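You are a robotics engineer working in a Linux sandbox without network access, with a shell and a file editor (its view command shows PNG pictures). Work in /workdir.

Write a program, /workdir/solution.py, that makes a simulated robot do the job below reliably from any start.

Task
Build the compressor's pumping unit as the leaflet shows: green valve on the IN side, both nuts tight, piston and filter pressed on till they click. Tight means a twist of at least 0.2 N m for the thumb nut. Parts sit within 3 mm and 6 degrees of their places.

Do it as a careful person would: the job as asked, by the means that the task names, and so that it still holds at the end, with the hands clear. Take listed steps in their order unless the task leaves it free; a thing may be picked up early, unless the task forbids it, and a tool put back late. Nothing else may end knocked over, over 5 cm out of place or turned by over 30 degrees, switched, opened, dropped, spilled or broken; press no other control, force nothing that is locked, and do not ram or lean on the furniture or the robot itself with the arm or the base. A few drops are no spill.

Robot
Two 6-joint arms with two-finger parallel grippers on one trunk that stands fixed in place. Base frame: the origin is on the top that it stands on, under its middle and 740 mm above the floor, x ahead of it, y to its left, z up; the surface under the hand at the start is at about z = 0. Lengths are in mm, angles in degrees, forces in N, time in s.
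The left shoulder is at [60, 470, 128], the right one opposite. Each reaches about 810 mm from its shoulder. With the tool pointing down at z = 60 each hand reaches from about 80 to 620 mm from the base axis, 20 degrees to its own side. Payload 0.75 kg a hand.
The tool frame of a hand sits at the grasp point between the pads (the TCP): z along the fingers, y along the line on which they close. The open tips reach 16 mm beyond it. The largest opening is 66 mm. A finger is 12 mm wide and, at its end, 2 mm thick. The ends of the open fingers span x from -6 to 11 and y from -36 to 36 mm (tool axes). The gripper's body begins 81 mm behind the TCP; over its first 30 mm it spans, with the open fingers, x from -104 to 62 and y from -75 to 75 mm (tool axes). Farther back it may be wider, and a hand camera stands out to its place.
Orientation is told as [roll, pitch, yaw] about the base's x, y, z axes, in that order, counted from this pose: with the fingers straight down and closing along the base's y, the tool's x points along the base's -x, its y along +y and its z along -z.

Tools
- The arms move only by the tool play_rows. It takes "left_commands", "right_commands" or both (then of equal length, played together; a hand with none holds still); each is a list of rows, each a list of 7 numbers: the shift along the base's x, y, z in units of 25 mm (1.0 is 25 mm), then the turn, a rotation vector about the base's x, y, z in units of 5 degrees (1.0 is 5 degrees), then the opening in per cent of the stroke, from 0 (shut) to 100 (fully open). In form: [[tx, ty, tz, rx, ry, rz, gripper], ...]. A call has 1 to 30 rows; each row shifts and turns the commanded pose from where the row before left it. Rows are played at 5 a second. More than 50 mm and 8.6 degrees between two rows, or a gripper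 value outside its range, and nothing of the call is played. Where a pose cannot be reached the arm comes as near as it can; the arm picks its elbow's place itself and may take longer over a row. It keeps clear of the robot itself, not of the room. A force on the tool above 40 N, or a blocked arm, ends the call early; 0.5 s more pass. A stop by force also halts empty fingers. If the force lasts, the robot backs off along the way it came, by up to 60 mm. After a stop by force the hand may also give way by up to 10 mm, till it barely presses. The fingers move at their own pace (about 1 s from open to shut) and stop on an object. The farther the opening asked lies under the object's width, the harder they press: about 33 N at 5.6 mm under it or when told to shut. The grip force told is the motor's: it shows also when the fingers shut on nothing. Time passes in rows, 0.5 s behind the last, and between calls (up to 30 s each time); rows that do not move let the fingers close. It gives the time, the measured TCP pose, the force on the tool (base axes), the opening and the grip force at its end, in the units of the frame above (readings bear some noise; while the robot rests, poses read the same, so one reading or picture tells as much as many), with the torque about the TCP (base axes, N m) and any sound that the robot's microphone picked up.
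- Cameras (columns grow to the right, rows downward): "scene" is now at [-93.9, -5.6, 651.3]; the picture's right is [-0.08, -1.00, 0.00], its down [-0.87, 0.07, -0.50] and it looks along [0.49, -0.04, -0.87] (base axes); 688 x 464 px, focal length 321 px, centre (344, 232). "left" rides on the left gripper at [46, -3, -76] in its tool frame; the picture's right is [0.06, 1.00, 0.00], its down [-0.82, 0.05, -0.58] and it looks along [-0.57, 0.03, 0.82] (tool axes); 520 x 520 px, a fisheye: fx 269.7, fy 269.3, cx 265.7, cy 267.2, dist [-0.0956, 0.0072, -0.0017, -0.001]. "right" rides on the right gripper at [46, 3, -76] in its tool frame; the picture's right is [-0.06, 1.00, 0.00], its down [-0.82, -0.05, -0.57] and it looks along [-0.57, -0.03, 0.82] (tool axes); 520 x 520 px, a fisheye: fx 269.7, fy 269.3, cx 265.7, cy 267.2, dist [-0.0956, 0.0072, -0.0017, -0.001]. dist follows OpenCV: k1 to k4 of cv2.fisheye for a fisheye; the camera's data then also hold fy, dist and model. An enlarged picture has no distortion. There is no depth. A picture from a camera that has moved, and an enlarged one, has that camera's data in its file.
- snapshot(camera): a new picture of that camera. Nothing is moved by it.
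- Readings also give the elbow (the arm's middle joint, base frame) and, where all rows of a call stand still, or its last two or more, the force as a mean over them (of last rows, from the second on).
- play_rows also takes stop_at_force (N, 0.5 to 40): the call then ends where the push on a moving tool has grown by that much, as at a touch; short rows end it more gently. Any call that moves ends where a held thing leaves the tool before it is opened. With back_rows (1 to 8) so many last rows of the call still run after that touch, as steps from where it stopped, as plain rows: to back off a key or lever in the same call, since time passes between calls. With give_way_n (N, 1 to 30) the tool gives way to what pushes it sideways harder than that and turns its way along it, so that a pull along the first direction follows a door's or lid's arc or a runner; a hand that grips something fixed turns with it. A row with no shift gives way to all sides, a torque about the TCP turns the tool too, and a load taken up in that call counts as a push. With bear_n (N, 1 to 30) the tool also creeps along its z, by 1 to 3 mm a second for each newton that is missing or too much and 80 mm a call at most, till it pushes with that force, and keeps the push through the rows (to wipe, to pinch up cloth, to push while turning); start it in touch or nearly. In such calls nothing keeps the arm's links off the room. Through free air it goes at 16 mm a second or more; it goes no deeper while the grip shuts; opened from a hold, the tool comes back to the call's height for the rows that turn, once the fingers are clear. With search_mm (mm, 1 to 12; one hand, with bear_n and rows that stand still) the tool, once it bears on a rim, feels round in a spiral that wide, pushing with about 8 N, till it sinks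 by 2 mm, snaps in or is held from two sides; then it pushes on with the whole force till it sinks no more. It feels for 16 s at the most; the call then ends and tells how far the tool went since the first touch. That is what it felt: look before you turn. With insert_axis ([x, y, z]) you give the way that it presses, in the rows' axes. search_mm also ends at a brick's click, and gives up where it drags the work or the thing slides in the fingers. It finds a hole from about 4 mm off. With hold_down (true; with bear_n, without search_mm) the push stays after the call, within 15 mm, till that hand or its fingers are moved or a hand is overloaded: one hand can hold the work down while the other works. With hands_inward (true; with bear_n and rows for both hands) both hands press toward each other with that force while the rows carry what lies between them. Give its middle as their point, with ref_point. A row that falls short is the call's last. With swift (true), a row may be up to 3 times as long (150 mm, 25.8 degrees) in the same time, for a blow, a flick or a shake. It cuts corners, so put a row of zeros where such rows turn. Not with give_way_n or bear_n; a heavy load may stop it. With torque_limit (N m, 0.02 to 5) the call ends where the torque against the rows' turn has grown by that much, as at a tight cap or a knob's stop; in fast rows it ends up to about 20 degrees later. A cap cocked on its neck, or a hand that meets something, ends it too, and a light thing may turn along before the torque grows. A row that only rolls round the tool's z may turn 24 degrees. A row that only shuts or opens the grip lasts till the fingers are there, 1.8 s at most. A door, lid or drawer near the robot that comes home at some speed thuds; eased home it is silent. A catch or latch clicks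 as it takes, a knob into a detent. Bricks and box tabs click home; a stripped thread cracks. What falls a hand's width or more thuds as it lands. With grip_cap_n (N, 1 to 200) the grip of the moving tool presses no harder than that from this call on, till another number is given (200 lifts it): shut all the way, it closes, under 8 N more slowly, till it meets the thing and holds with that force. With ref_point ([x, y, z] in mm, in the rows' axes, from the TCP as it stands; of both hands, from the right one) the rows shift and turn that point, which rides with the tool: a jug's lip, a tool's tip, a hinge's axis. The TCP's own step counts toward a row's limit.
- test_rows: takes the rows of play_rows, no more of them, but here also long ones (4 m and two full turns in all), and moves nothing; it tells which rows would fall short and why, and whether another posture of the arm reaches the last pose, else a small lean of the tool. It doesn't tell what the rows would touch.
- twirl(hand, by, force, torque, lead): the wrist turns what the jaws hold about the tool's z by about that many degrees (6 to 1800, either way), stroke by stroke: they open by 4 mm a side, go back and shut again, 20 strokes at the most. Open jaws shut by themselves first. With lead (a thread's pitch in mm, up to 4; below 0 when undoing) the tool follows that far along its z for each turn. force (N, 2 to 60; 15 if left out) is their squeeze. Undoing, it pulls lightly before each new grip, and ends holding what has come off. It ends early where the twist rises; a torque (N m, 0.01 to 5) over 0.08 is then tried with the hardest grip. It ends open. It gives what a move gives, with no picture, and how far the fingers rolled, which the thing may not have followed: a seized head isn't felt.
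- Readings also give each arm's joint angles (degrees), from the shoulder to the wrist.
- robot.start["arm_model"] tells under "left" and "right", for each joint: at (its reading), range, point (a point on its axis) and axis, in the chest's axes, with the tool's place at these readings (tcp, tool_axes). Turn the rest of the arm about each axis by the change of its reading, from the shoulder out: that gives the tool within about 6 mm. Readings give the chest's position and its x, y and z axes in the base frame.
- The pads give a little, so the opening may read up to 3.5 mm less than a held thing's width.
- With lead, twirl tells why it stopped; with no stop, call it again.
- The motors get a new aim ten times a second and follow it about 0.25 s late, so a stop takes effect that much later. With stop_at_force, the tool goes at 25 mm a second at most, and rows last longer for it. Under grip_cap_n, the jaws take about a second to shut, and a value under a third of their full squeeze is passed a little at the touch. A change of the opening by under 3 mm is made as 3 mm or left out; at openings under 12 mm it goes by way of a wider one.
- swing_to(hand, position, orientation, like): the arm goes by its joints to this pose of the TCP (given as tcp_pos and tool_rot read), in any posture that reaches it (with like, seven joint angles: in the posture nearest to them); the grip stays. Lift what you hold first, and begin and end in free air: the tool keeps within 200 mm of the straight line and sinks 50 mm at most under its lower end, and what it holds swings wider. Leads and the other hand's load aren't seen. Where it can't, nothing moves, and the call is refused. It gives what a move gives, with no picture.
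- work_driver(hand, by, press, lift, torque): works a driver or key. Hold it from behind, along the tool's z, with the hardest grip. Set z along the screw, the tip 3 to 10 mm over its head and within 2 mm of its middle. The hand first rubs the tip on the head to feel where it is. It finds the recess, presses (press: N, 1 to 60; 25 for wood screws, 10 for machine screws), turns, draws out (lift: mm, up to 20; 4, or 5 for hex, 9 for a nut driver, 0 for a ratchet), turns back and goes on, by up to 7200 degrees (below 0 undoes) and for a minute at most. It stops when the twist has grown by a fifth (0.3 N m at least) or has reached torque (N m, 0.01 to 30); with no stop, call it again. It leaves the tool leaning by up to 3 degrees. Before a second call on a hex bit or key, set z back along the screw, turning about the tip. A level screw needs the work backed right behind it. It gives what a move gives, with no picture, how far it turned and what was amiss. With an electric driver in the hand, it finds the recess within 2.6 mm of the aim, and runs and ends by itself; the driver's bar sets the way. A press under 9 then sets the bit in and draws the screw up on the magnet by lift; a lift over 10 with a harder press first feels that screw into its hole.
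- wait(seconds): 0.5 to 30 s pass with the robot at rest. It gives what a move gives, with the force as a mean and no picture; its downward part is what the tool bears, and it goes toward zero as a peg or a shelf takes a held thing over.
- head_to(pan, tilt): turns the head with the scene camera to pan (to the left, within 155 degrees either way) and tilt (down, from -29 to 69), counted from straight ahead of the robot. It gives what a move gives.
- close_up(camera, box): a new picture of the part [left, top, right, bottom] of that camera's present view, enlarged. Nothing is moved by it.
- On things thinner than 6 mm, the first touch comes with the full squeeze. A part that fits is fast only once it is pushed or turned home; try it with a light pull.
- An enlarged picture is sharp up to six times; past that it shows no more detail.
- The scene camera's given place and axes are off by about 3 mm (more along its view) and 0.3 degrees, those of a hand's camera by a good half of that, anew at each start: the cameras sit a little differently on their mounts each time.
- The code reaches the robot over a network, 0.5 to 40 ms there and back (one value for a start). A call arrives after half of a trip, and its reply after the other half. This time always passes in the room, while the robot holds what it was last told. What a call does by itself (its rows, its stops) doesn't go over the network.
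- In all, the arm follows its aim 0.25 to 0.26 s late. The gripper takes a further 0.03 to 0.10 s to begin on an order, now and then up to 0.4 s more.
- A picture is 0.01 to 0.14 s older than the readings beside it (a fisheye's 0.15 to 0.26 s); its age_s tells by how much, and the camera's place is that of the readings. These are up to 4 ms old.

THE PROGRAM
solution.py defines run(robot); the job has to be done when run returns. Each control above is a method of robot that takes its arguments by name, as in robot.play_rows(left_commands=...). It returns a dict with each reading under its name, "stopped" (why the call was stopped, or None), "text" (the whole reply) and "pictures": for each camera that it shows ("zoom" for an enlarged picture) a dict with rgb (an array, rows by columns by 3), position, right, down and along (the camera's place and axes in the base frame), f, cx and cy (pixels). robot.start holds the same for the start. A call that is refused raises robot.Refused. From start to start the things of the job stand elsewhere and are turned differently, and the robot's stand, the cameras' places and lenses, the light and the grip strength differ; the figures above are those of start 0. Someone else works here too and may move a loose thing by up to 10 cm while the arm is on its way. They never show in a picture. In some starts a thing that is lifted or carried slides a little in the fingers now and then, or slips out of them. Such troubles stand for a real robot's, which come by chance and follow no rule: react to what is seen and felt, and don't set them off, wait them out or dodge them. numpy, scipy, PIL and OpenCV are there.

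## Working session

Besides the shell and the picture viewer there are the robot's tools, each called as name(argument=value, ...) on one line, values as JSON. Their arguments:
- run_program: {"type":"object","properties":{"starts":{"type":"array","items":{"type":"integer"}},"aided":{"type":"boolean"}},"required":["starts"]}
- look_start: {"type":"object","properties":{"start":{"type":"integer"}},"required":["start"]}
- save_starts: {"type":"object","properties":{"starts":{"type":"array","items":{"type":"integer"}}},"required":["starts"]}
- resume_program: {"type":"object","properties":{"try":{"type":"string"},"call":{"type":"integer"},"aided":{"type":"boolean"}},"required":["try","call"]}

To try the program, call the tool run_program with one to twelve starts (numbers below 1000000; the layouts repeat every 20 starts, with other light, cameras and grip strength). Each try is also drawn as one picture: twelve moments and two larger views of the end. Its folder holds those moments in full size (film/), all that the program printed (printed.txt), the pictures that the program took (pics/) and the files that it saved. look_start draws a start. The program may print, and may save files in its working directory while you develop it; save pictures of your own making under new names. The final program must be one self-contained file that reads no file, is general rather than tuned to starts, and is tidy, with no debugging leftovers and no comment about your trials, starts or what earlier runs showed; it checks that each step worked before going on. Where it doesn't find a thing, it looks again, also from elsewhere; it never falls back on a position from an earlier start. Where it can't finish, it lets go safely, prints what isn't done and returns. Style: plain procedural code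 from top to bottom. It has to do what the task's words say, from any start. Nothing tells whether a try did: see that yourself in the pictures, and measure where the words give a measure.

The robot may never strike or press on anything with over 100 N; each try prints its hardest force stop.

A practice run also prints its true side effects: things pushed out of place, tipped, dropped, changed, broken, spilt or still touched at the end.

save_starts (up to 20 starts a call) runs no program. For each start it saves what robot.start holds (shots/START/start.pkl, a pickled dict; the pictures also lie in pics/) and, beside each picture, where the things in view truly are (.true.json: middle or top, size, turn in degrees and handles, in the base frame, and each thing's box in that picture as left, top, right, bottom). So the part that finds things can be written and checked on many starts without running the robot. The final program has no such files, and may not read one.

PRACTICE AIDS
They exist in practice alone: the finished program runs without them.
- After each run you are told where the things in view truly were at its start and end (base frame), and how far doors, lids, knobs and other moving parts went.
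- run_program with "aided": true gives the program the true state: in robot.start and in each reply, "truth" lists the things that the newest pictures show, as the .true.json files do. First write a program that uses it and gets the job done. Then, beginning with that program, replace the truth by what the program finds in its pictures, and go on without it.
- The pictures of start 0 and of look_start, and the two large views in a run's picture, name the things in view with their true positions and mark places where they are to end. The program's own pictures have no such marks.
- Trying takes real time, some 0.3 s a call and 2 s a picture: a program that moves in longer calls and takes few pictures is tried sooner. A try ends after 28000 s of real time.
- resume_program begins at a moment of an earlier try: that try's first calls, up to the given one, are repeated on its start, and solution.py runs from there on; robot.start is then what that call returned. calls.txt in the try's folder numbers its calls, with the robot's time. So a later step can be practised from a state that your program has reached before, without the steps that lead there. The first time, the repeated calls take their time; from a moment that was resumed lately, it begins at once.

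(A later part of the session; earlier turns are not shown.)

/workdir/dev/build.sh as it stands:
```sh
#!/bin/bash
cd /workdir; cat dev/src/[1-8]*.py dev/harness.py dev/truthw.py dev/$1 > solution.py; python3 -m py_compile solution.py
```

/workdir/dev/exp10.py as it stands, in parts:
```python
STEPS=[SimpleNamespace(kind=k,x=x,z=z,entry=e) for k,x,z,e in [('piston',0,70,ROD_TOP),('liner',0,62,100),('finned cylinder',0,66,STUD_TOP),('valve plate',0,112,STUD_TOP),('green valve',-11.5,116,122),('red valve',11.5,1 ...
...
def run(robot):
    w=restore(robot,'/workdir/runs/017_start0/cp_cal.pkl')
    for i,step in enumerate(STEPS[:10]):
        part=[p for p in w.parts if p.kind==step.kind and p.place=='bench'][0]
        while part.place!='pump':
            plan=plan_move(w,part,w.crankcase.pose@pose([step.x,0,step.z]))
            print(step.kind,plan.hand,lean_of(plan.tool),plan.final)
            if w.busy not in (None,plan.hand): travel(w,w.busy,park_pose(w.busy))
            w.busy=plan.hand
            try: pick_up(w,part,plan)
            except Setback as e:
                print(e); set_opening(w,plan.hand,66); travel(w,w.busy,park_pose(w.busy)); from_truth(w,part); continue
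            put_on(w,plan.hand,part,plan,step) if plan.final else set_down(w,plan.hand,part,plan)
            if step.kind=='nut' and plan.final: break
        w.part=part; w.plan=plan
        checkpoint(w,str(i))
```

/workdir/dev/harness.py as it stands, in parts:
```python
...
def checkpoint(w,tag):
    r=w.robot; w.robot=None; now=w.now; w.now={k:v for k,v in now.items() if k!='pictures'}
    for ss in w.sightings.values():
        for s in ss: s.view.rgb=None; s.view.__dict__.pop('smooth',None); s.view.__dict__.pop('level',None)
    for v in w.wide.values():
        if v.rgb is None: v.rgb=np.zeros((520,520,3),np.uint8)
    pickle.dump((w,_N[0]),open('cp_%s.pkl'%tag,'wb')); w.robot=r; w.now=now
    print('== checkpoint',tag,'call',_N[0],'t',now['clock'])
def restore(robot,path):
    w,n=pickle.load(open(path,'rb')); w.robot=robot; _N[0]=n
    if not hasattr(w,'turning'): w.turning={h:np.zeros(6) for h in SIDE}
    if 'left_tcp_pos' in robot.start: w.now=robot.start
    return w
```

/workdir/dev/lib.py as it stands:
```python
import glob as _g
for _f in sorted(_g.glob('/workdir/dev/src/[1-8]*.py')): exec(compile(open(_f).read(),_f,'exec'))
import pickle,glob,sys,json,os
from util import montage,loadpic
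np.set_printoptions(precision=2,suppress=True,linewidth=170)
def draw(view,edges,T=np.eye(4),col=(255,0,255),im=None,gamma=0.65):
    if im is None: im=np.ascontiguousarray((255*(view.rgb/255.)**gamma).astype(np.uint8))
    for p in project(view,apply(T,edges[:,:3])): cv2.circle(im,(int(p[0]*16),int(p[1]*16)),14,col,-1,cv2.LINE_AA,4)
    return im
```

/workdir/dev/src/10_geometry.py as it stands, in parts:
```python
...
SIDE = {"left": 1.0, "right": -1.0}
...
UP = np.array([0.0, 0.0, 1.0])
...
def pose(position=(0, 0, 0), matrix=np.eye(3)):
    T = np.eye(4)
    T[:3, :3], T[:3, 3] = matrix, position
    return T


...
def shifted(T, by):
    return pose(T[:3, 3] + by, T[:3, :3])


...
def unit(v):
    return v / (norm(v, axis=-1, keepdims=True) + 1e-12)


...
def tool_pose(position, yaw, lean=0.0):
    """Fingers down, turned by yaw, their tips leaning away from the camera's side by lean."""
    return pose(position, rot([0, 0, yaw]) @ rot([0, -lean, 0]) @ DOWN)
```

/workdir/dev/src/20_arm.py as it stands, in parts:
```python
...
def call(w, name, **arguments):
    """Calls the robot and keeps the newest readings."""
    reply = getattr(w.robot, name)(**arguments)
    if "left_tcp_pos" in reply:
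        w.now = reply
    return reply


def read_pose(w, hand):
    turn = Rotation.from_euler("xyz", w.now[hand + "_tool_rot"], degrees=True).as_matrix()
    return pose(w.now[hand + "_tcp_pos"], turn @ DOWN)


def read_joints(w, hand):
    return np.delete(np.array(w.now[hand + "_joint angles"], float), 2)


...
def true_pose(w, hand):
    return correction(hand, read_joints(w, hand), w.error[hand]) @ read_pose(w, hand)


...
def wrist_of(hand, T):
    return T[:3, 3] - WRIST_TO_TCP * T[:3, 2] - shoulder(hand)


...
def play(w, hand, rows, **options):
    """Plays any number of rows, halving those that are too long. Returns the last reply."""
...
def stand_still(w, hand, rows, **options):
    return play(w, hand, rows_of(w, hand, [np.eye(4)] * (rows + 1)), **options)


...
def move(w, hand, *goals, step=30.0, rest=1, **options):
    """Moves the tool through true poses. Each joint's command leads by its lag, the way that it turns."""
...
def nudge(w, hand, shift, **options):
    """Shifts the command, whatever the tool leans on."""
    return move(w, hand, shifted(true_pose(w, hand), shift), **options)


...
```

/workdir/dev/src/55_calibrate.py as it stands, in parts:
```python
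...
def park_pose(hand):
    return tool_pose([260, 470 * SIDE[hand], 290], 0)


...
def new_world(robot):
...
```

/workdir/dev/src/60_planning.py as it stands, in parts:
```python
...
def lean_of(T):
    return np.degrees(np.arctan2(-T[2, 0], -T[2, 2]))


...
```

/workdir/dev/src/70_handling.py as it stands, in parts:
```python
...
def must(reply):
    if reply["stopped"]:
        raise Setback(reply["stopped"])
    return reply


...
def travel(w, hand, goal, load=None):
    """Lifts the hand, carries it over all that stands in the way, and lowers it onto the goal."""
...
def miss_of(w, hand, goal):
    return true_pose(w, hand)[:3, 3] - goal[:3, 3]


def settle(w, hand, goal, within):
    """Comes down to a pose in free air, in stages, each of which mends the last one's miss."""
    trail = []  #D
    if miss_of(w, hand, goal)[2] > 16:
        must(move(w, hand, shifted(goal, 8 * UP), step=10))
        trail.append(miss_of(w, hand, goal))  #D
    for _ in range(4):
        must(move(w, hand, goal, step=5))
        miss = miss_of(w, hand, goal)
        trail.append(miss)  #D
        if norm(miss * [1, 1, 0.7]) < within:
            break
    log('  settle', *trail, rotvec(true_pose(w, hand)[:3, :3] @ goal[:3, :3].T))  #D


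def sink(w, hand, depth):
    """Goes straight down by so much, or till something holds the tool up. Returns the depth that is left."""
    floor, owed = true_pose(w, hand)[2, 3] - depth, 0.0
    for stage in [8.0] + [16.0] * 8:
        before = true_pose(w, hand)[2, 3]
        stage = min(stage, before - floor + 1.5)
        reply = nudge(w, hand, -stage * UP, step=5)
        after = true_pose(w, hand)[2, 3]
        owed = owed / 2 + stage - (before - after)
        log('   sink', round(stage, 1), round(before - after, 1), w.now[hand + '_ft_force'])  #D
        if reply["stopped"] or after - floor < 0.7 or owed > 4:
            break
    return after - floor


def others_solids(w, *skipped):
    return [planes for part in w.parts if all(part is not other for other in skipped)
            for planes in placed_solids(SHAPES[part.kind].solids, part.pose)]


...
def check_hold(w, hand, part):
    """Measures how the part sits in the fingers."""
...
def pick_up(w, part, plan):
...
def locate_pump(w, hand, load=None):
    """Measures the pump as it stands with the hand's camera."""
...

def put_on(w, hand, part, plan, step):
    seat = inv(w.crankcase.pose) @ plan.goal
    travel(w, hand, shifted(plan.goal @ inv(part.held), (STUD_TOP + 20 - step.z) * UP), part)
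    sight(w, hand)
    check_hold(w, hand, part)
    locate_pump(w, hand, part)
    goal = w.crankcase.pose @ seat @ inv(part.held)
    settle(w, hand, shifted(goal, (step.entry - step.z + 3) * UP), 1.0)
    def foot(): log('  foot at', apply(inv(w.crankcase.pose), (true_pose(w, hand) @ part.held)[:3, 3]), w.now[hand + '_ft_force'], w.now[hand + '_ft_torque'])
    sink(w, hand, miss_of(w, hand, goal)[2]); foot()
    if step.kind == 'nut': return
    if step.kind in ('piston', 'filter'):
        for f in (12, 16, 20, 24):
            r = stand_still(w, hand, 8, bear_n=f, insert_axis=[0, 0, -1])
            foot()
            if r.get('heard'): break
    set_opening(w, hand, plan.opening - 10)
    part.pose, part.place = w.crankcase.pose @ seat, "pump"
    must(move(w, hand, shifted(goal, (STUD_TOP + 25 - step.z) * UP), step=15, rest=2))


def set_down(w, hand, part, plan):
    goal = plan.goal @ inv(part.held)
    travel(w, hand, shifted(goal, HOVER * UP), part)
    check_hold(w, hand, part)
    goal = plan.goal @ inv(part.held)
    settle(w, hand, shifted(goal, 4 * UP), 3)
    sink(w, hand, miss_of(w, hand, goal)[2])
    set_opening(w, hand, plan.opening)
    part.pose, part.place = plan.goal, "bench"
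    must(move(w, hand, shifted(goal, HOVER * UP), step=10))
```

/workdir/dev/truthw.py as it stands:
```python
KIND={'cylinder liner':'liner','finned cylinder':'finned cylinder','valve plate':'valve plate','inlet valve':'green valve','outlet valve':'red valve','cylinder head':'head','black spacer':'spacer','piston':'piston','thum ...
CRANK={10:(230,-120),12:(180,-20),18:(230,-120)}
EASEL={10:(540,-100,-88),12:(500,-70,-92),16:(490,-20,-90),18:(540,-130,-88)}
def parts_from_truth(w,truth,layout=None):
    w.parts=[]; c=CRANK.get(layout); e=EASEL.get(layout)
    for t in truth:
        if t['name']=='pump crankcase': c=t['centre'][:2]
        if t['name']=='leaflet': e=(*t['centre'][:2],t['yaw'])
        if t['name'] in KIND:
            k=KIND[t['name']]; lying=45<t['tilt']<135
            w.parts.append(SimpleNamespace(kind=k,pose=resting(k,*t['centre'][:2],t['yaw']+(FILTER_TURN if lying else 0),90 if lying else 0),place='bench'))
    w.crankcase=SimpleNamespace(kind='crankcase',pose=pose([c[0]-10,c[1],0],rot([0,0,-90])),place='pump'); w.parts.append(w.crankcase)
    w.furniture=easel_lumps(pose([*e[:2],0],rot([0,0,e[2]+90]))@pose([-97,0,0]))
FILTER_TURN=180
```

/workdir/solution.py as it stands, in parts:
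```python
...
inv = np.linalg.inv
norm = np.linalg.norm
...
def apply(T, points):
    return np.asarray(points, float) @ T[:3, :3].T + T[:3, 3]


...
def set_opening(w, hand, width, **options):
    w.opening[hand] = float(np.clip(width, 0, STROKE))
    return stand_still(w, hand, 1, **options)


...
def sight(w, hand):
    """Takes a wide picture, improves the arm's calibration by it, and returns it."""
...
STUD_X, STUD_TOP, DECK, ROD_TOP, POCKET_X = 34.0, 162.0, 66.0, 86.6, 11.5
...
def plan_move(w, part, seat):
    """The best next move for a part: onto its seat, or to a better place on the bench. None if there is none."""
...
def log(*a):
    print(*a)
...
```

resume_program(try="017_start0", call=34, aided=true)

```text
start 0: the program ran to its end; ended at 367 s after 254 calls; force stops 0; side effects: pump nut0 is still touched; picture: runs/020_start0/film.png
truly, at the start (base frame, mm): cylinder liner middle [447.0, 167.0, 25.0], turned 58.0 degrees; finned cylinder middle [386.0, 326.0, 23.0], turned 18.0 degrees; valve plate middle [451.0, -27.0, 5.0], turned -94.0 degrees; inlet valve middle [116.0, -75.0, 10.0], turned 42.0 degrees; outlet valve middle [219.0, -205.0, 10.0], turned -43.0 degrees; cylinder head middle [205.0, -332.0, 18.0], turned -13.0 degrees; black spacer middle [298.0, -91.0, 4.0], turned -96.0 degrees; black spacer middle [463.0, -229.0, 4.0], turned -155.0 degrees; piston middle [268.0, 235.0, 14.0], turned 77.0 degrees; thumb nut middle [272.0, -201.0, 7.0], turned 159.0 degrees; thumb nut middle [211.0, -28.0, 7.0], turned -103.0 degrees; intake filter middle [203.0, -82.0, 15.0], turned -14.0 degrees; pump crankcase middle [330.0, 30.0, 81.0], turned -90.0 degrees; leaflet middle [626.0, 60.0, 133.0], turned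 -97.0 degrees
truly, at the end (base frame, mm): finned cylinder middle [321.0, 30.0, 89.0], turned -90.0 degrees; valve plate middle [321.0, 30.0, 117.0], turned -90.0 degrees; inlet valve middle [321.0, 42.0, 126.0], turned -45.0 degrees; outlet valve middle [321.0, 19.0, 126.0], turned -27.0 degrees; cylinder head middle [321.0, 30.0, 140.0], turned 90.0 degrees; black spacer middle [321.0, 64.0, 150.0], turned -75.0 degrees; black spacer middle [340.0, 13.0, 154.0], turned 22.0 degrees; thumb nut middle [314.0, 67.0, 168.0], turned -166.0 degrees; thumb nut middle [211.0, -28.0, 7.0], turned -103.0 degrees; intake filter middle [203.0, -82.0, 15.0], turned -14.0 degrees; pump crankcase middle [330.0, 30.0, 81.0], turned -90.0 degrees; pressure gauge middle [290.0, 673.0, 43.0], turned -90.0 degrees; leaflet middle [626.0, 60.0, 133.0], turned -97.0 degrees; regulator bonnet middle [405.0, 670.0, 32.0], turned -90.0 degrees; wooden stand middle [290.0, 725.0, 11.0], turned -90.0 degrees; blue coupler middle [290.0, 777.0, 34.0], turned -90.0 degrees
[2.7, 3.9, 1.2]
  foot at [ 11.8  -0.1 118.8] [2.7, 3.9, 1.2] [0.04, -0.11, -0.01]
== checkpoint 5 call 191 t 256.3
head right 14.999999999999998 True
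[24]  locate head [ 0.  -2.2  0.1] 0.98
  settle [-0.8 -1.1  9.4] [-0.2  1.   0.9] [0.1 0.2 0.1]
  gripped 51.8 32.8 [-0.1  0.8  0.2]
[25]  hold [-0.3  1.3  0.2] [-0.2 -0.  -0.1] 0.93 51.8
[26]  hold [ 0.1  0.  -0. ] [ 0.   0.1 -0.2] 0.88 51.8
[27]  pump [ 0.  -0.2  0.1] [-0. -0. -0.] 1.0 25
  settle [ 1.2 -0.7 -0.8] [ 0.2 -0.6 -0.8] [ 0.2 -0.1 -0.2]
   sink 8.0 5.3 [9.7, 14.8, 1.5]
   sink 16.0 17.8 [8.9, 15.3, 0.2]
   sink 16.0 15.7 [10.3, 14.9, -0.1]
   sink 4.9 1.7 [7.6, 10.0, 0.4]
   sink 3.2 1.7 [4.0, 4.7, -0.8]
  foot at [  1.4  -0.8 122. ] [4.0, 4.7, -0.8] [0.09, -0.09, -0.03]
== checkpoint 6 call 216 t 289.4
spacer right 20.0 True
[28]  locate spacer [-0.7 -2.2  0.4] 0.9
  settle [-2.1 -1.5  8.2] [-0.8 -1.1 -1.6] [-0.   0.4 -0.8] [ 0.1 -0.3 -0.2]
  gripped 14.8 32.9 [ 0.1  1.4 -0.3]
[29]  hold [ 0.3  1.6 -0.7] [ 0.1  0.3 -0. ] 0.97 14.8
[30]  hold [0.1 0.  0.1] [0.  0.2 0. ] 0.93 14.6
[31]  pump [-0.3  0.  -0.4] [ 0.  -0.  -0.2] 0.95 82
  settle [-0.7 -0.7  8. ] [-0.2  0.3 -0.6] [-0.  -0.  -0.2]
   sink 8.0 5.6 [5.2, 10.9, 2.3]
   sink 14.4 12.1 [8.1, 14.3, 4.7]
   sink 2.3 -0.0 [6.9, 12.1, 4.9]
  foot at [-33.8  -0.5 146.8] [6.9, 12.1, 4.9] [-0.2, 0.02, -0.01]
== checkpoint 7 call 240 t 315.3
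spacer right 5.0 True
[32]  locate spacer [-0.1 -2.   0.5] 0.98
  settle [-0.4 -2.1  9.4] [-0.8 -0.6 -1.2] [-0.2  0.2 -0. ]
  gripped 14.6 32.9 [-0.5  0.8 -1.3]
[33]  hold [ 0.7  1.5 -0.4] [ 0.1  0.6 -0. ] 0.87 14.6
[34]  hold [-0.1 -0.1  0.1] [-0.1 -0.1  0. ] 0.94 14.6
[35]  pump [ 0.4  0.1 -0. ] [ 0. -0.  0.] 0.95 111
  settle [-1.5 -0.   8.7] [ 1.3 -1.3 -0. ] [-1.2  0.1  0.4] [ 1.7 -1.2 -0.8] [-2.2  1.  -0.9] [-0.3 -0.1  0.1]
   sink 8.0 1.6 [8.2, 11.9, 6.3]
  foot at [ 31.8  -1.1 162.5] [8.2, 11.9, 6.3] [-0.17, 0.15, 0.02]
== checkpoint 8 call 265 t 342.6
nut right 20.0 True
[36]  locate nut [-0.4 -1.9  0.5] 0.99
  settle [ 1.  -1.1  7.6] [-0.7  0.6  1.2] [ 0.1 -0.1 -0.1]
  gripped 24.8 33.2 [-1.1  0.4  0.2]
[37]  hold [ 0.2  1.4 -0. ] [-0.   0.1 -0. ] 0.99 24.8
[38]  hold [-0.   0.   0.2] [-0.1  0.1 -0. ] 0.93 24.8
[39]  pump [-0.2 -0.  -0.2] [ 0. -0. -0.] 0.93 75
  settle [-0.9  0.1  7.9] [-0.8 -0.7 -0.9] [ 3.  -1.6  1.1] [ 2.4 -0.9 -2.8] [-6.5  1.3  0.5] [-0.   0.6  0.4]
   sink 8.0 3.4 [7.1, 15.7, 5.3]
  foot at [-36.4  -6.4 162.1] [7.1, 15.7, 5.3] [-0.19, 0.03, -0.03]
== checkpoint 9 call 288 t 367.2
```

```bash
cd /workdir; head -100 runs/020_start0/printed.txt | cut -c1-170
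```

```text
piston left -0.0 True
[0]  locate piston [ 0.5 -1.4  0.8] 0.95
  settle [0.2 0.2 8.1] [ 0.5 -1.4 -0.1] [ 0.  -0.1  0. ]
  gripped 30.1 33.2 [-0.2 -1.  -0.8]
[1]  hold [ 0.6 -1.5  0.1] [0.1 0.2 0. ] 0.94 30.1
[2]  hold [ 0.  0. -0.] [-0.1  0.  -0. ] 0.94 30.1
[3]  pump [-0.  -1.7 -0.1] [ 0.   0.  -0.2] 0.92 281
  settle [-2.6  2.3  7.7] [ 0.5  1.1 -0. ] [ 0.8 -0.9 -0.8] [-0.8 -1.6 -0.2] [-0.3  2.8  1.3] [-0.   0.2  0.1]
   sink 8.0 7.7 [1.6, -2.1, 3.1]
   sink 14.8 10.2 [3.0, -4.9, 11.5]
  foot at [-0.8  0.1 73.1] [3.0, -4.9, 11.5] [0.3, 0.15, -0.01]
  foot at [-0.7  0.  73.1] [1.9, -2.4, 14.5] [0.27, 0.16, -0.01]
  foot at [-0.4  0.1 72.9] [0.7, -1.6, 19.3] [0.29, 0.18, -0.06]
  >> 60 play_rows snap
  foot at [-0.5 -0.1 71.9] [-1.8, 3.1, 21.4] [0.34, 0.18, -0.05]
== checkpoint 0 call 62 t 92.1
liner left 5.0 True
[4]  locate liner [-0.3 -0.9  0.3] 0.92
  settle [-1.1  0.7  5. ] [0.1 0.2 0.7] [ 0.1  0.  -0.2]
  gripped 36.9 32.6 [0.1 0.5 0. ]
[5]  hold [ 0.2 -0.   0.5] [-0. -0.  0.] 0.92 36.9
[6]  hold [-0.1  0.  -0. ] [-0.  -0.1 -0. ] 0.96 36.9
[7]  pump [0.2 0.3 0.1] [-0.   0.   0.1] 0.94 231
  settle [-4.2  1.3  8.3] [1.8 1.2 0.7] [-1.4  0.8 -0.9] [ 0.7 -1.3 -0.8] [-0.2  0.2  1.4] [-0.1  0.1 -0.1]
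   sink 8.0 5.6 [4.3, -4.0, 1.4]
   sink 16.0 18.3 [1.5, -1.7, 2.3]
   sink 16.0 15.5 [1.7, -1.5, 2.7]
   sink 4.5 2.9 [0.7, -2.3, 7.9]
  foot at [-0.4 -0.5 62.1] [0.7, -2.3, 7.9] [0.32, -0.06, -0.02]
== checkpoint 1 call 89 t 124.1
finned cylinder left 5.0 True
[8]  locate finned cylinder [-0.3 -1.  -0.1] 0.92
  settle [-1.6  1.   8.6] [ 0.6 -1.3 -1.3] [-1.2  0.8 -0.1] [0.3 0.2 0.1]
  gripped 51.8 32.8 [-1.8  1.1  0.2]
[9]  hold [0.2 1.3 0. ] [-0.2  0.  -0. ] 0.89 51.8
[10]  hold [ 0.  -0.1 -0. ] [ 0.1 -0.  -0. ] 0.93 51.8
[11]  pump [0. 0. 0.] [0. 0. 0.] 0.0 18
  settle [ 0.7 -0.2  1.9] [-1.1  0.5 -0.8] [-0.5  0.2  2.8] [-0.1 -0.1  2.7] [-0.4 -0.2 -0. ]
   sink 8.0 9.2 [7.7, -12.1, -2.1]
   sink 16.0 20.5 [10.2, -15.4, -2.0]
   sink 16.0 14.3 [8.7, -13.1, -4.2]
   sink 16.0 17.6 [6.2, -8.6, -3.8]
   sink 16.0 14.3 [3.7, -6.4, -3.2]
   sink 16.0 12.2 [3.5, -6.2, -2.6]
  foot at [-0.9 -0.5 79.7] [3.5, -6.2, -2.6] [0.14, 0.07, -0.05]
== checkpoint 2 call 118 t 161.7
valve plate right 14.999999999999998 True
[12]  locate valve plate [ 0.5 -1.5  1.2] 0.96
  settle [-0.5 -0.9  5.4] [-0.1  0.5  0.3] [-0.   0.1 -0. ]
  gripped 51.8 33.3 [0.4 1.3 0.2]
[13]  hold [ 1.2  0.  -0.3] [ 0.3  0.5 -0.1] 0.9 51.8
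[14]  hold [-0.1 -0.   0.2] [ 0.  -0.1  0.1] 0.92 51.8
[15]  pump [-0.5 -0.3  0.2] [-0. -0. -0.] 1.0 26
  settle [-3.1  0.8 11.2] [ 2.3 -1.8  1.5] [-0.5  0.8 -1.1] [ 0.3 -0.9 -0.9] [-0.  -0.6  0.6] [-0.1  0.2 -0. ]
   sink 8.0 6.1 [8.9, 13.3, 2.6]
   sink 16.0 18.7 [9.5, 14.6, 0.0]
   sink 16.0 18.7 [8.8, 15.4, -2.3]
   sink 11.6 9.7 [0.9, 0.5, -2.6]
  foot at [  2.   -0.8 112.5] [0.9, 0.5, -2.6] [0.11, -0.25, -0.1]
== checkpoint 3 call 148 t 200.3
green valve right -14.999999999999998 True
[16]  locate green valve [-0.3 -2.2  0.1] 0.99
  settle [-1.1 -0.9  8.8] [-0.3  0.1 -0.3] [-0.  -0.3  0. ]
  gripped 14.6 33.3 [-0.3 -0.1 -0.5]
[17]  hold [-0.1  0.2  0. ] [ 0.1  0.1 -0. ] 1.0 14.6
[18]  hold [-0.1  0.2  0. ] [-0.1 -0.   0. ] 0.99 14.6
[19]  pump [ 0.4 -0.3 -0.4] [-0.   0.   0.2] 0.92 102
  settle [ 0.3 -0.6  6.7] [-0.3  0.2  1.2] [-0.1 -0.3 -0.4]
   sink 8.0 9.6 [4.3, 6.2, 4.0]
  foot at [-10.6   0.2 116.6] [4.3, 6.2, 4.0] [-0.12, 0.02, -0.01]
== checkpoint 4 call 169 t 227.7
red valve right 10.0 True
[20]  locate red valve [ 0.3 -1.4 -0. ] 0.95
  settle [-0.4 -1.3  6.7] [-0.5 -0.3  0.2] [ 0.   0.  -0.2]
  gripped 14.6 32.8 [-0.9 -0.  -0.5]
[21]  hold [0.5 1.1 0. ] [ 0.3 -0.2 -0. ] 0.97 14.6
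[22]  hold [-0.   0.   0.1] [0.1 0.1 0. ] 1.0 14.6
[23]  pump [-0.6  0.5  0.2] [-0.  -0.  -0.1] 0.93 124
  settle [-0.1 -1.1  7. ] [-0.1 -0.5 -0.6] [ 0.1 -0.1 -0.3]
   sink 8.0 4.1 [7.8, 11.6, 3.7]
   sink 5.8 1.5 [2.7, 3.9, 1.2]
  foot at [ 11.8  -0.1 118.8] [2.7, 3.9, 1.2] [0.04, -0.11, -0.01]
== checkpoint 5 call 191 t 256.3
head right 14.999999999999998 True
[24]  locate head [ 0.  -2.2  0.1] 0.98
  settle [-0.8 -1.1  9.4] [-0.2  1.   0.9] [0.1 0.2 0.1]
  gripped 51.8 32.8 [-0.1  0.8  0.2]
[25]  hold [-0.3  1.3  0.2] [-0.2 -0.  -0.1] 0.93 51.8
[26]  hold [ 0.1  0.  -0. ] [ 0.   0.1 -0.2] 0.88 51.8
[27]  pump [ 0.  -0.2  0.1] [-0. -0. -0.] 1.0 25
  settle [ 1.2 -0.7 -0.8] [ 0.2 -0.6 -0.8] [ 0.2 -0.1 -0.2]
   sink 8.0 5.3 [9.7, 14.8, 1.5]
   sink 16.0 17.8 [8.9, 15.3, 0.2]
   sink 16.0 15.7 [10.3, 14.9, -0.1]
   sink 4.9 1.7 [7.6, 10.0, 0.4]
   sink 3.2 1.7 [4.0, 4.7, -0.8]
  foot at [  1.4  -0.8 122. ] [4.0, 4.7, -0.8] [0.09, -0.09, -0.03]
== checkpoint 6 call 216 t 289.4
spacer right 20.0 True
[28]  locate spacer [-0.7 -2.2  0.4] 0.9
```

```bash
cd /workdir/dev; cat > exp11.py <<'EOF'
def run(robot):
    w=new_world(robot); rng=np.random.default_rng(1); data=[]
    def rec(tag,h): data.append(dict(tag=tag,h=h,K=K,T=read_pose(w,h),q=read_joints(w,h),F=w.now[h+'_ft_force'],M=w.now[h+'_ft_torque']))
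    for h in SIDE: move(w,h,park_pose(h))
    h='right'
    for K,T in enumerate([tool_pose([320,0,230],0,10),tool_pose([300,-150,120],40,0)]):
        move(w,h,shifted(T,20*UP)); move(w,h,T,step=8); rec('z1',h)
        for i in range(12): stand_still(w,h,1); rec('z1',h)
        for i in range(6): stand_still(w,h,10); rec('z10',h)
        for i in range(5): call(w,'wait',seconds=1); rec('wait',h)
        rad=unit(wrist_of(h,T)*[1,1,0]); tan=np.cross(UP,rad)
        for name,v in (('t+',tan),('t-',-tan),('r-',-rad),('r+',rad)):
            for i in range(20): play(w,h,[[*map(float,v*0.5/25),0,0,0,100]]); rec(name,h)
    pickle.dump(data,open('joint.pkl','wb'))
EOF
./build.sh exp11.py
```

```text
(no output)
```

run_program(starts=[0])

```text
start 0: the program ran to its end; ended at 192 s after 212 calls; force stops 0; side effects: none; picture: runs/021_start0/film.png
truly, at the start (base frame, mm): cylinder liner middle [447.0, 167.0, 25.0], turned 58.0 degrees; finned cylinder middle [386.0, 326.0, 23.0], turned 18.0 degrees; valve plate middle [451.0, -27.0, 5.0], turned -94.0 degrees; inlet valve middle [116.0, -75.0, 10.0], turned 42.0 degrees; outlet valve middle [219.0, -205.0, 10.0], turned -43.0 degrees; cylinder head middle [205.0, -332.0, 18.0], turned -13.0 degrees; black spacer middle [298.0, -91.0, 4.0], turned -96.0 degrees; black spacer middle [463.0, -229.0, 4.0], turned -155.0 degrees; piston middle [268.0, 235.0, 14.0], turned 77.0 degrees; thumb nut middle [272.0, -201.0, 7.0], turned 159.0 degrees; thumb nut middle [211.0, -28.0, 7.0], turned -103.0 degrees; intake filter middle [203.0, -82.0, 15.0], turned -14.0 degrees; pump crankcase middle [330.0, 30.0, 81.0], turned -90.0 degrees; leaflet middle [626.0, 60.0, 133.0], turned -97.0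 degrees
truly, at the end (base frame, mm): cylinder liner middle [447.0, 167.0, 25.0], turned 58.0 degrees; finned cylinder middle [386.0, 326.0, 23.0], turned 18.0 degrees; valve plate middle [451.0, -27.0, 5.0], turned -94.0 degrees; inlet valve middle [116.0, -75.0, 10.0], turned 42.0 degrees; outlet valve middle [219.0, -205.0, 10.0], turned -43.0 degrees; cylinder head middle [205.0, -332.0, 18.0], turned -13.0 degrees; black spacer middle [298.0, -91.0, 4.0], turned -96.0 degrees; black spacer middle [463.0, -229.0, 4.0], turned -155.0 degrees; piston middle [268.0, 235.0, 14.0], turned 77.0 degrees; thumb nut middle [272.0, -201.0, 7.0], turned 159.0 degrees; thumb nut middle [211.0, -28.0, 7.0], turned -103.0 degrees; intake filter middle [203.0, -82.0, 15.0], turned -14.0 degrees; pump crankcase middle [330.0, 30.0, 81.0], turned -90.0 degrees; pressure gauge middle [290.0, 673.0, 43.0], turned -90.0 degrees; regulator bonnet middle [405.0, 670.0, 32.0], turned -90.0 degrees; wooden stand middle [290.0, 725.0, 11.0], turned -90.0 degrees
```

```bash
cd /workdir/dev; cat > an11.py <<'EOF'
from lib import *
np.set_printoptions(precision=1,linewidth=220)
D=pickle.load(open(sorted(glob.glob('../runs/*/joint.pkl'))[-1],'rb'))
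for K in (0,1):
    d=[x for x in D if x['K']==K]; T0=d[0]['T']; rad=unit(wrist_of('right',T0)*[1,1,0]); tan=np.cross(UP,rad); B=np.array([rad,tan,UP])
    print('K',K,d[0]['q'])
    for tag in ('z1','z10','wait','t+','t-','r-','r+'):
        e=[x for x in d if x['tag']==tag]; P=np.array([B@(x['T'][:3,3]-T0[:3,3]) for x in e]); Q=np.array([x['q']-d[0]['q'] for x in e])
        for k in ((1,) if tag[0]=='t' else (0,2) if tag[0]=='r' else (0,1,2)): print(tag,'rtz'[k],P[:,k])
        for j in ((0,3) if tag[0]=='t' else (0,1,2,5) if tag=='z1' else ()): print('   q',j+1,Q[:,j])
EOF
python3 an11.py
```

```text
K 0 [ 63.9  41.7  25.8  -9.4 107.8  61.1]
z1 r [ 0.   0.  -0.1 -0.1 -0.1 -0.2 -0.2 -0.2 -0.2 -0.2 -0.3 -0.3 -0.3]
z1 t [ 0.   0.  -0.   0.   0.   0.   0.  -0.1  0.   0.  -0.  -0.  -0.3]
z1 z [0.  0.  0.1 0.2 0.3 0.4 0.5 0.8 0.9 1.  1.1 1.2 1.3]
   q 1 [0. 0. 0. 0. 0. 0. 0. 0. 0. 0. 0. 0. 0.]
   q 2 [ 0.   0.  -0.1 -0.1 -0.1 -0.1 -0.2 -0.2 -0.2 -0.2 -0.2 -0.3 -0.3]
   q 3 [0.  0.  0.1 0.1 0.1 0.1 0.1 0.2 0.2 0.2 0.2 0.2 0.2]
   q 6 [0. 0. 0. 0. 0. 0. 0. 0. 0. 0. 0. 0. 0.]
z10 r [-0.4 -0.4 -0.5 -0.7 -0.8 -0.9]
z10 t [-0.2  0.   0.1 -0.2 -0.3  0. ]
z10 z [1.7 2.2 2.6 3.2 3.5 3.7]
wait r [-1.  -1.  -0.9 -0.9 -0.9]
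wait t [-0.  -0.  -0.2 -0.1 -0.1]
wait z [3.9 4.1 4.2 4.3 4.5]
t+ t [-0.1  0.1  0.1  0.5  1.7  1.8  2.9  3.2  3.4  4.6  4.7  4.8  6.7  6.8  6.7  7.8  8.7  9.5  9.7 10.5]
   q 1 [0.  0.  0.  0.  0.2 0.2 0.3 0.3 0.3 0.5 0.5 0.5 0.7 0.7 0.7 0.8 0.9 1.  1.  1.1]
   q 4 [0. 0. 0. 0. 0. 0. 0. 0. 0. 0. 0. 0. 0. 0. 0. 0. 0. 0. 0. 0.]
t- t [10.7 10.7 10.7 10.7 10.7  9.5  9.4  8.8  7.8  7.8  6.9  5.7  5.7  4.4  4.3  4.3  4.3  2.7  2.5  1.6]
   q 1 [1.1 1.1 1.1 1.1 1.1 1.  1.  0.9 0.8 0.8 0.7 0.6 0.6 0.5 0.4 0.4 0.4 0.3 0.2 0.1]
   q 4 [0. 0. 0. 0. 0. 0. 0. 0. 0. 0. 0. 0. 0. 0. 0. 0. 0. 0. 0. 0.]
r- r [ -1.2  -1.2  -2.2  -2.3  -3.   -3.1  -3.8  -3.9  -4.6  -4.7  -5.6  -6.7  -6.8  -8.1  -8.2  -8.2  -8.6 -10.  -10.1 -11. ]
r- z [ 1.7  1.9 -0.3 -0.1  0.2  0.2 -0.8 -0.7 -0.6 -0.5 -0.7  0.   0.   0.1  0.2  0.3  0.5  0.6  0.4  0. ]
r+ r [-11.5 -11.2 -11.5 -11.2 -11.2 -11.  -10.4 -10.   -9.9  -9.1  -8.7  -7.6  -8.   -7.1  -6.7  -6.3  -5.9  -5.3  -4.2  -3.3]
r+ z [ 0.3  1.8  3.1  5.9  6.1  8.1 10.8 11.8 11.9 11.9 11.8 11.2 12.1 12.  11.8 11.8 11.8 11.6 10.8 11.6]
K 1 [53.2 10.6 97.4  0.1 72.3 12.8]
z1 r [ 0.  -0.1 -0.3 -0.3 -0.4 -0.5 -0.6 -0.6 -0.7 -0.7 -0.9 -1.  -1. ]
z1 t [ 0.   0.   0.   0.   0.1  0.   0.1  0.   0.1  0.1 -0.1  0.   0. ]
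z1 z [ 0.  -0.1 -0.1 -0.2 -0.2 -0.3 -0.3 -0.4 -0.4 -0.4 -0.6 -0.6 -0.6]
   q 1 [0. 0. 0. 0. 0. 0. 0. 0. 0. 0. 0. 0. 0.]
   q 2 [ 0.   0.   0.   0.   0.   0.   0.   0.  -0.1 -0.1 -0.1 -0.1 -0.1]
   q 3 [0.  0.  0.1 0.1 0.1 0.1 0.1 0.2 0.2 0.2 0.2 0.2 0.2]
   q 6 [0. 0. 0. 0. 0. 0. 0. 0. 0. 0. 0. 0. 0.]
z10 r [-1.1 -1.1 -1.2 -1.3 -1.3 -1.4]
z10 t [-0.1  0.  -0.   0.   0.  -0. ]
z10 z [-0.7 -0.8 -0.8 -0.9 -0.9 -0.9]
wait r [-1.4 -1.4 -1.4 -1.4 -1.4]
wait t [-0. -0. -0. -0. -0.]
wait z [-0.9 -0.9 -0.9 -0.9 -0.9]
t+ t [0.4 0.5 1.  1.5 1.8 2.9 2.9 3.6 4.1 4.1 5.3 6.3 6.4 6.4 6.4 7.4 7.9 8.5 8.7 9.3]
   q 1 [0.1 0.1 0.2 0.3 0.3 0.5 0.5 0.6 0.7 0.7 0.8 1.  1.  1.  1.  1.1 1.2 1.3 1.3 1.4]
   q 4 [-0.1 -0.1 -0.1 -0.1 -0.1 -0.1 -0.1 -0.1 -0.1 -0.1 -0.1 -0.1 -0.1 -0.1 -0.1 -0.1 -0.1 -0.1 -0.1 -0.1]
t- t [9.3 9.3 9.3 9.3 8.3 8.3 8.3 8.1 8.  7.2 6.4 6.2 6.1 5.  4.  4.  2.9 1.8 1.7 1.7]
   q 1 [1.4 1.4 1.4 1.4 1.3 1.3 1.3 1.2 1.2 1.1 1.  0.9 0.9 0.8 0.7 0.6 0.5 0.3 0.3 0.3]
   q 4 [-0.1 -0.1 -0.1 -0.1 -0.1 -0.1 -0.1 -0.1 -0.1 -0.1 -0.1 -0.1 -0.1 -0.1 -0.1 -0.1 -0.1 -0.1 -0.1 -0.1]
r- r [-1.1 -1.4 -1.9 -2.6 -2.7 -2.8 -3.1 -3.9 -4.6 -5.2 -5.9 -6.1 -6.1 -6.4 -6.6 -7.1 -7.8 -8.  -8.6 -8.7]
r- z [-0.7 -0.9 -1.5 -2.7 -2.8 -2.8 -3.1 -3.4 -4.4 -4.9 -4.5 -4.6 -4.6 -4.  -4.  -4.3 -4.6 -3.9 -4.4 -4.4]
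r+ r [-8.8 -8.8 -8.9 -8.9 -8.9 -8.8 -8.8 -8.8 -8.6 -7.6 -7.4 -7.3 -7.5 -7.1 -5.7 -5.5 -5.4 -4.8 -3.2 -3.1]
r+ z [-4.4 -4.3 -4.3 -4.2 -4.1 -4.  -3.9 -3.8 -3.7 -2.8 -2.5 -2.3 -1.8 -1.5 -0.7 -0.6 -0.5 -0.3 -0.4 -0.3]
```

```bash
cd /workdir/dev; cat > exp12.py <<'EOF'
def run(robot):
    w=new_world(robot); rng=np.random.default_rng(1); data=[]
    for h in SIDE: move(w,h,park_pose(h))
    h='right'
    for K,T0 in enumerate([tool_pose([320,20,215],0,20),tool_pose([300,-10,150],90,10),tool_pose([300,-150,90],40,0)]):
        rad=unit(wrist_of(h,T0)*[1,1,0]); tan=np.cross(UP,rad); B=np.array([rad,tan,UP])
        for name,lead,step in (('A',8*UP+4*tan,5),('B',8*UP+4*tan,10),('C',8*UP,5)):
            M=[]
            for rep in range(6):
                T=shifted(T0,rng.normal(size=3)*3)
                move(w,h,shifted(T,45*UP+rng.normal(size=3)*15),shifted(T,22*UP+rng.normal(size=3)*3),step=20); m=[]
                for i in range(3):
                    if i: T=pose(T[:3,3],true_pose(w,h)[:3,:3])
                    move(w,h,shifted(T,lead),T,step=step); m.append(B@miss_of(w,h,T))
                nudge(w,h,-5*UP,step=5); m.append(B@miss_of(w,h,shifted(T,-5*UP))); M.append(m)
            M=np.array(M); print(K,name,' | '.join(str(np.sqrt((M[:,i]**2).mean(0))) for i in range(4)),'mean',M[:,0].mean(0),M[:,3].mean(0))
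EOF
./build.sh exp12.py
```

```text
(no output)
```

run_program(starts=[0])

```text
start 0: the program ran to its end; ended at 400 s after 273 calls; force stops 0; side effects: none; picture: runs/022_start0/film.png
truly, at the start (base frame, mm): cylinder liner middle [447.0, 167.0, 25.0], turned 58.0 degrees; finned cylinder middle [386.0, 326.0, 23.0], turned 18.0 degrees; valve plate middle [451.0, -27.0, 5.0], turned -94.0 degrees; inlet valve middle [116.0, -75.0, 10.0], turned 42.0 degrees; outlet valve middle [219.0, -205.0, 10.0], turned -43.0 degrees; cylinder head middle [205.0, -332.0, 18.0], turned -13.0 degrees; black spacer middle [298.0, -91.0, 4.0], turned -96.0 degrees; black spacer middle [463.0, -229.0, 4.0], turned -155.0 degrees; piston middle [268.0, 235.0, 14.0], turned 77.0 degrees; thumb nut middle [272.0, -201.0, 7.0], turned 159.0 degrees; thumb nut middle [211.0, -28.0, 7.0], turned -103.0 degrees; intake filter middle [203.0, -82.0, 15.0], turned -14.0 degrees; pump crankcase middle [330.0, 30.0, 81.0], turned -90.0 degrees; leaflet middle [626.0, 60.0, 133.0], turned -97.0 degrees
truly, at the end (base frame, mm): cylinder liner middle [447.0, 167.0, 25.0], turned 58.0 degrees; finned cylinder middle [386.0, 326.0, 23.0], turned 18.0 degrees; valve plate middle [451.0, -27.0, 5.0], turned -94.0 degrees; inlet valve middle [116.0, -75.0, 10.0], turned 42.0 degrees; outlet valve middle [219.0, -205.0, 10.0], turned -43.0 degrees; cylinder head middle [205.0, -332.0, 18.0], turned -13.0 degrees; black spacer middle [298.0, -91.0, 4.0], turned -96.0 degrees; black spacer middle [463.0, -229.0, 4.0], turned -155.0 degrees; piston middle [268.0, 235.0, 14.0], turned 77.0 degrees; thumb nut middle [272.0, -201.0, 7.0], turned 159.0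 degrees; thumb nut middle [211.0, -28.0, 7.0], turned -103.0 degrees; intake filter middle [203.0, -82.0, 15.0], turned -14.0 degrees; pump crankcase middle [328.0, 29.0, 81.0], turned -91.0 degrees; pressure gauge middle [290.0, 673.0, 43.0], turned -90.0 degrees; regulator bonnet middle [405.0, 670.0, 32.0], turned -90.0 degrees; leaflet middle [626.0, 60.0, 133.0], turned -97.0 degrees
0 A [1.5 1.3 6. ] | [0.4 0.9 0.5] | [0.5 1.2 0.2] | [0.4 1.  0.5] mean [ 0.4 -0.3 -1.7] [-0.4 -0.7  0.2]
0 B [1.4 3.  6.2] | [0.6 1.6 1.7] | [0.7 1.  0.3] | [0.9 1.  0.4] mean [-0.2 -1.6 -2.9] [-0.5 -0.1 -0.1]
  >> 69 play_rows right hand out of reach, approached as f:row 4 (row 4: the arm is stretched; short by 4.0 mm and 0.0 degrees)
0 C [1.3 0.5 8.2] | [0.6 0.5 0.4] | [0.8 1.  0.6] | [1.  1.  1.5] mean [-0.3  0.1  4.7] [-0.4 -0.6  1.1]
1 A [0.7 1.6 2. ] | [0.5 0.5 2.1] | [0.5 1.  1.5] | [0.6 1.  2.3] mean [-0.3 -0.6 -1.2] [-0.   0.   0.8]
1 B [0.7 1.9 1.8] | [0.5 0.8 1.9] | [0.6 0.7 0.7] | [0.5 0.7 1.5] mean [-0.3 -0.9 -1. ] [-0.3 -0.1 -0.3]
1 C [1.1 1.1 2.1] | [0.5 0.7 2.7] | [0.5 0.9 1.9] | [0.8 1.1 2.5] mean [-0.9  0.3 -0.7] [-0.  -0.3  0.1]
2 A [1.4 0.3 0.6] | [0.9 0.9 1. ] | [1.1 1.  0.7] | [0.7 0.9 1.1] mean [-1.   0.1  0.4] [ 0.3 -0.2  0.9]
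2 B [1.1 1.  1.4] | [1.3 0.6 1.2] | [1.1 0.5 2.1] | [1.2 0.6 1.3] mean [-0.3 -0.4  1.2] [ 0.1 -0.3  0.2]
2 C [1.5 1.3 1.2] | [0.7 0.8 1. ] | [1.  0.5 0.9] | [0.8 0.7 1.1] mean [-0.8  0.5  0.8] [-0.   0.3  0.7]
```

```bash
cd /workdir/dev
python3 - <<'EOF'
s=open('src/70_handling.py').read()
a=s.index('def settle'); b=s.index('def others_solids')
s=s[:a]+'''def settle(w, hand, goal, within):
    """Comes down to a pose in free air. The joints stick at small steps, so each try starts from above."""
    must(move(w, hand, shifted(goal, 9 * UP), step=10))
    trail = [miss_of(w, hand, goal)]  #D
    for tries in range(6):
        must(move(w, hand, shifted(goal, 8 * UP), goal, step=5))
        miss, goal = miss_of(w, hand, goal), pose(goal[:3, 3], true_pose(w, hand)[:3, :3])
        trail.append(miss)  #D
        if norm(miss * [1, 1, 0.5]) < within * (1 + tries / 8):
            break
    log('  settle', *trail)  #D


def sink(w, hand, depth):
    """Goes straight down by so much, or till something holds the tool up. Returns the depth that is left."""
    stage, owed = 9.0, 0.0
    trail = []  #D
    while depth > 0.7 and owed < 9:
        before, stage = true_pose(w, hand)[2, 3], min(stage, depth + 2)
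        reply = nudge(w, hand, -stage * UP, step=5)
        gain = before - true_pose(w, hand)[2, 3]
        depth, owed = depth - gain, stage - gain + owed * (gain < 2.5)
        trail.append('%.0f>%.1f' % (stage, gain))  #D
        stage = 5.0 if owed > 3 else 16.0
        if reply["stopped"]:
            break
    log('  sink', *trail, 'left %.1f' % depth, w.now[hand + '_ft_force'])  #D
    return depth


'''+s[b:]
a=s.index('def put_on'); b=s.index('def set_down')
s=s[:a]+'''def put_on(w, hand, part, plan, step):
    seat = inv(w.crankcase.pose) @ plan.goal
    rise = (STUD_TOP + 20 - step.z) * UP
    travel(w, hand, shifted(plan.goal @ inv(part.held), rise), part)
    def foot(): log('  foot at', apply(inv(w.crankcase.pose), (true_pose(w, hand) @ part.held)[:3, 3]), w.now[hand + '_ft_force'], w.now[hand + '_ft_torque'])
    for attempt in range(4):
        sight(w, hand)
        check_hold(w, hand, part)
        locate_pump(w, hand, part)
        goal = w.crankcase.pose @ seat @ inv(part.held)
        settle(w, hand, shifted(goal, (step.entry - step.z + 4) * UP), 1.0)
        left = sink(w, hand, miss_of(w, hand, goal)[2]); foot()
        if left < 3 or step.kind in ('nut', 'piston', 'filter'): break
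        must(move(w, hand, shifted(goal, rise), step=10, rest=2))
    if step.kind == 'nut': return
    if step.kind in ('piston', 'filter'):
        for f in (12, 16, 20, 24):
            r = stand_still(w, hand, 8, bear_n=f, insert_axis=[0, 0, -1])
            foot()
            if r.get('heard'): break
    set_opening(w, hand, plan.opening - 10)
    part.pose, part.place = w.crankcase.pose @ seat, "pump"
    must(move(w, hand, shifted(goal, (STUD_TOP + 25 - step.z) * UP), step=15, rest=2))


'''+s[b:]
open('src/70_handling.py','w').write(s)
s=open('exp10.py').read()
s=s.replace("'/workdir/runs/017_start0/cp_cal.pkl'","'/workdir/runs/020_start0/cp_7.pkl'").replace("for i,step in enumerate(STEPS[:10]):","for i,step in list(enumerate(STEPS))[8:10]:")
s=s.replace("            plan=plan_move(","            if step.kind=='nut':\n                for p in w.parts: pass\n                global lean_of; _l=lean_of; lean_of=lambda T:_l(T)*5\n            plan=plan_move(")
open('exp13.py','w').write(s)
EOF
./build.sh exp13.py; python3 -c "
exec(open('/workdir/solution.py').read())"
```

```text
(no output)
```

resume_program(try="020_start0", call=240, aided=true)

```text
start 0: the program crashed; ended at 376 s after 51 calls; force stops 0; side effects: none; picture: runs/023_start0/film.png
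truly, at the start (base frame, mm): cylinder liner middle [447.0, 167.0, 25.0], turned 58.0 degrees; finned cylinder middle [386.0, 326.0, 23.0], turned 18.0 degrees; valve plate middle [451.0, -27.0, 5.0], turned -94.0 degrees; inlet valve middle [116.0, -75.0, 10.0], turned 42.0 degrees; outlet valve middle [219.0, -205.0, 10.0], turned -43.0 degrees; cylinder head middle [205.0, -332.0, 18.0], turned -13.0 degrees; black spacer middle [298.0, -91.0, 4.0], turned -96.0 degrees; black spacer middle [463.0, -229.0, 4.0], turned -155.0 degrees; piston middle [268.0, 235.0, 14.0], turned 77.0 degrees; thumb nut middle [272.0, -201.0, 7.0], turned 159.0 degrees; thumb nut middle [211.0, -28.0, 7.0], turned -103.0 degrees; intake filter middle [203.0, -82.0, 15.0], turned -14.0 degrees; pump crankcase middle [330.0, 30.0, 81.0], turned -90.0 degrees; leaflet middle [626.0, 60.0, 133.0], turned -97.0 degrees
truly, at the end (base frame, mm): finned cylinder middle [320.0, 30.0, 89.0], turned -90.0 degrees; valve plate middle [320.0, 30.0, 117.0], turned -90.0 degrees; cylinder head middle [319.0, 30.0, 140.0], turned 90.0 degrees; black spacer middle [320.0, 65.0, 150.0], turned -75.0 degrees; black spacer middle [320.0, -3.0, 150.0], turned -121.0 degrees; piston middle [320.0, 30.0, 86.0], turned 46.0 degrees; thumb nut middle [173.0, 77.0, 7.0], turned 120.0 degrees; thumb nut middle [211.0, -28.0, 7.0], turned -103.0 degrees; intake filter middle [203.0, -82.0, 15.0], turned -14.0 degrees; pump crankcase middle [330.0, 30.0, 81.0], turned -90.0 degrees; pressure gauge middle [290.0, 673.0, 43.0], turned -90.0 degrees; regulator bonnet middle [405.0, 670.0, 32.0], turned -90.0 degrees; wooden stand middle [290.0, 725.0, 11.0], turned -90.0 degrees; blue coupler middle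 [290.0, 777.0, 34.0], turned -90.0 degrees; valve plunger middle [380.0, 800.0, 25.0], turned -90.0 degrees; leaflet middle [626.0, 60.0, 133.0], turned -97.0 degrees
spacer right 5.0 True
[0]  locate spacer [-0.  -2.2  0.2] 0.97
  settle [-1.1 -1.   9.1] [-0.5 -0.4  0.7]
  gripped 14.6 33.2 [-1.  -0.5 -0.8]
[1]  hold [ 0.3  0.5 -0.5] [ 0.1  0.5 -0. ] 0.88 14.6
[2]  hold [ 0.   0.  -0.1] [-0.  -0.1  0. ] 0.94 14.6
[3]  pump [0.3 0.1 0. ] [ 0. -0.  0.] 0.94 112
  settle [-1.4  0.6 14. ] [ 0.9 -1.1 -5.1] [-0.4 -0.2  3. ] [ 0.   0.7 -1.5]
  sink 9>3.5 5>1.9 5>5.3 10>6.8 3>0.1 3>0.1 3>-0.0 left 0.9 [3.0, 4.2, 13.7]
  foot at [ 34.1   0.1 146.9] [3.0, 4.2, 13.7] [-0.3, 0.1, 0.03]
== checkpoint 8 call 270 t 349.1
nut right -25.0 False
[4]  locate nut [ 0.  -2.   0.2] 0.95
  settle [-0.9 -0.4  8.2] [ 0.1 -0.2 -1.1]
  gripped 24.8 33.3 [-0.1 -0.1 -1.6]
[5]  hold [ 0.   0.6 -0.2] [-0.  -0.1  0. ] 0.97 24.8
[6]  hold [-0.1  0.   0.1] [-0.1  0.1  0. ] 0.99 24.8
  settle [-0.5  1.5  9.9] [-1.3 -2.7 -3.5] [2.1 0.8 1.9]
  sink 8>5.4 left 0.5 [2.7, 7.4, 9.6]
Traceback (most recent call last):
  File "solution.py", line 1123, in run
    plan=plan_move(w,part,w.crankcase.pose@pose([step.x,0,step.z]))
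  File "solution.py", line 849, in plan_move
    easy = [(best_release(w, hand, held, opening, seats, rise, heights)[0] + cost, hand) for hand in SIDE
             ~~~~~~~~~~~~^^^^^^^^^^^^^^^^^^^^^^^^^^^^^^^^^^^^^^^^^^^^^^
  File "solution.py", line 810, in best_release
    costs = [awkwardness(w, hand, T, rise, opening - 10, heights) + (lean_of(T) / 25) ** 2 for T in tools]
                                                                     ~~~~~~~^^^
  File "solution.py", line 1122, in <lambda>
    global lean_of; _l=lean_of; lean_of=lambda T:_l(T)*5
                                                 ~~^^^
  File "solution.py", line 1122, in <lambda>
    global lean_of; _l=lean_of; lean_of=lambda T:_l(T)*5
                                                 ~~^^^
  File "solution.py", line 1122, in <lambda>
    global lean_of; _l=lean_of; lean_of=lambda T:_l(T)*5
                                                 ~~^^^
RecursionError: maximum recursion depth exceeded
```

```bash
cd /workdir/dev; python3 - <<'EOF'
s=open('exp10.py').read()
a=s.index('def run')
open('steps.py','w').write(s[:a])
EOF
sed -i 's#dev/truthw.py dev/#dev/truthw.py dev/steps.py dev/#' build.sh
cat > exp13.py <<'EOF'
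_g=grasps
def grasps(kind,T): return (g for g in _g(kind,T) if abs(lean_of(g[0]))<1)
def run(robot):
    w=restore(robot,'/workdir/runs/023_start0/cp_8.pkl'); step=STEPS[9]
    part=[p for p in w.parts if p.kind==step.kind and p.place=='bench'][1]
    plan=plan_move(w,part,w.crankcase.pose@pose([step.x,0,step.z])); h=plan.hand
    print(step.kind,plan.hand,lean_of(plan.tool),plan.final)
    if w.busy not in (None,plan.hand): travel(w,w.busy,park_pose(w.busy))
    w.busy=plan.hand
    pick_up(w,part,plan); put_on(w,h,part,plan,step)
    w.part=part; w.plan=plan; checkpoint(w,'nut')
    for i in range(4):
        r=call(w,'twirl',hand=h,by=720,lead=1.0,torque=0.3)
        print(r['clock'],apply(inv(w.crankcase.pose),(true_pose(w,h)@part.held)[:3,3]),read_joints(w,h),r[h+'_opening'],r[h+'_ft_force'])
        print([l[:300] for l in r['text'].split('\n') if not l.startswith(('left','right','chest','head','truth','clock'))])
        t=call(w,'snapshot',camera='scene')['truth']; print([x for x in t if x['name']=='thumb nut' and x['centre'][2]>100])
EOF
./build.sh exp13.py
```

```text
(no output)
```

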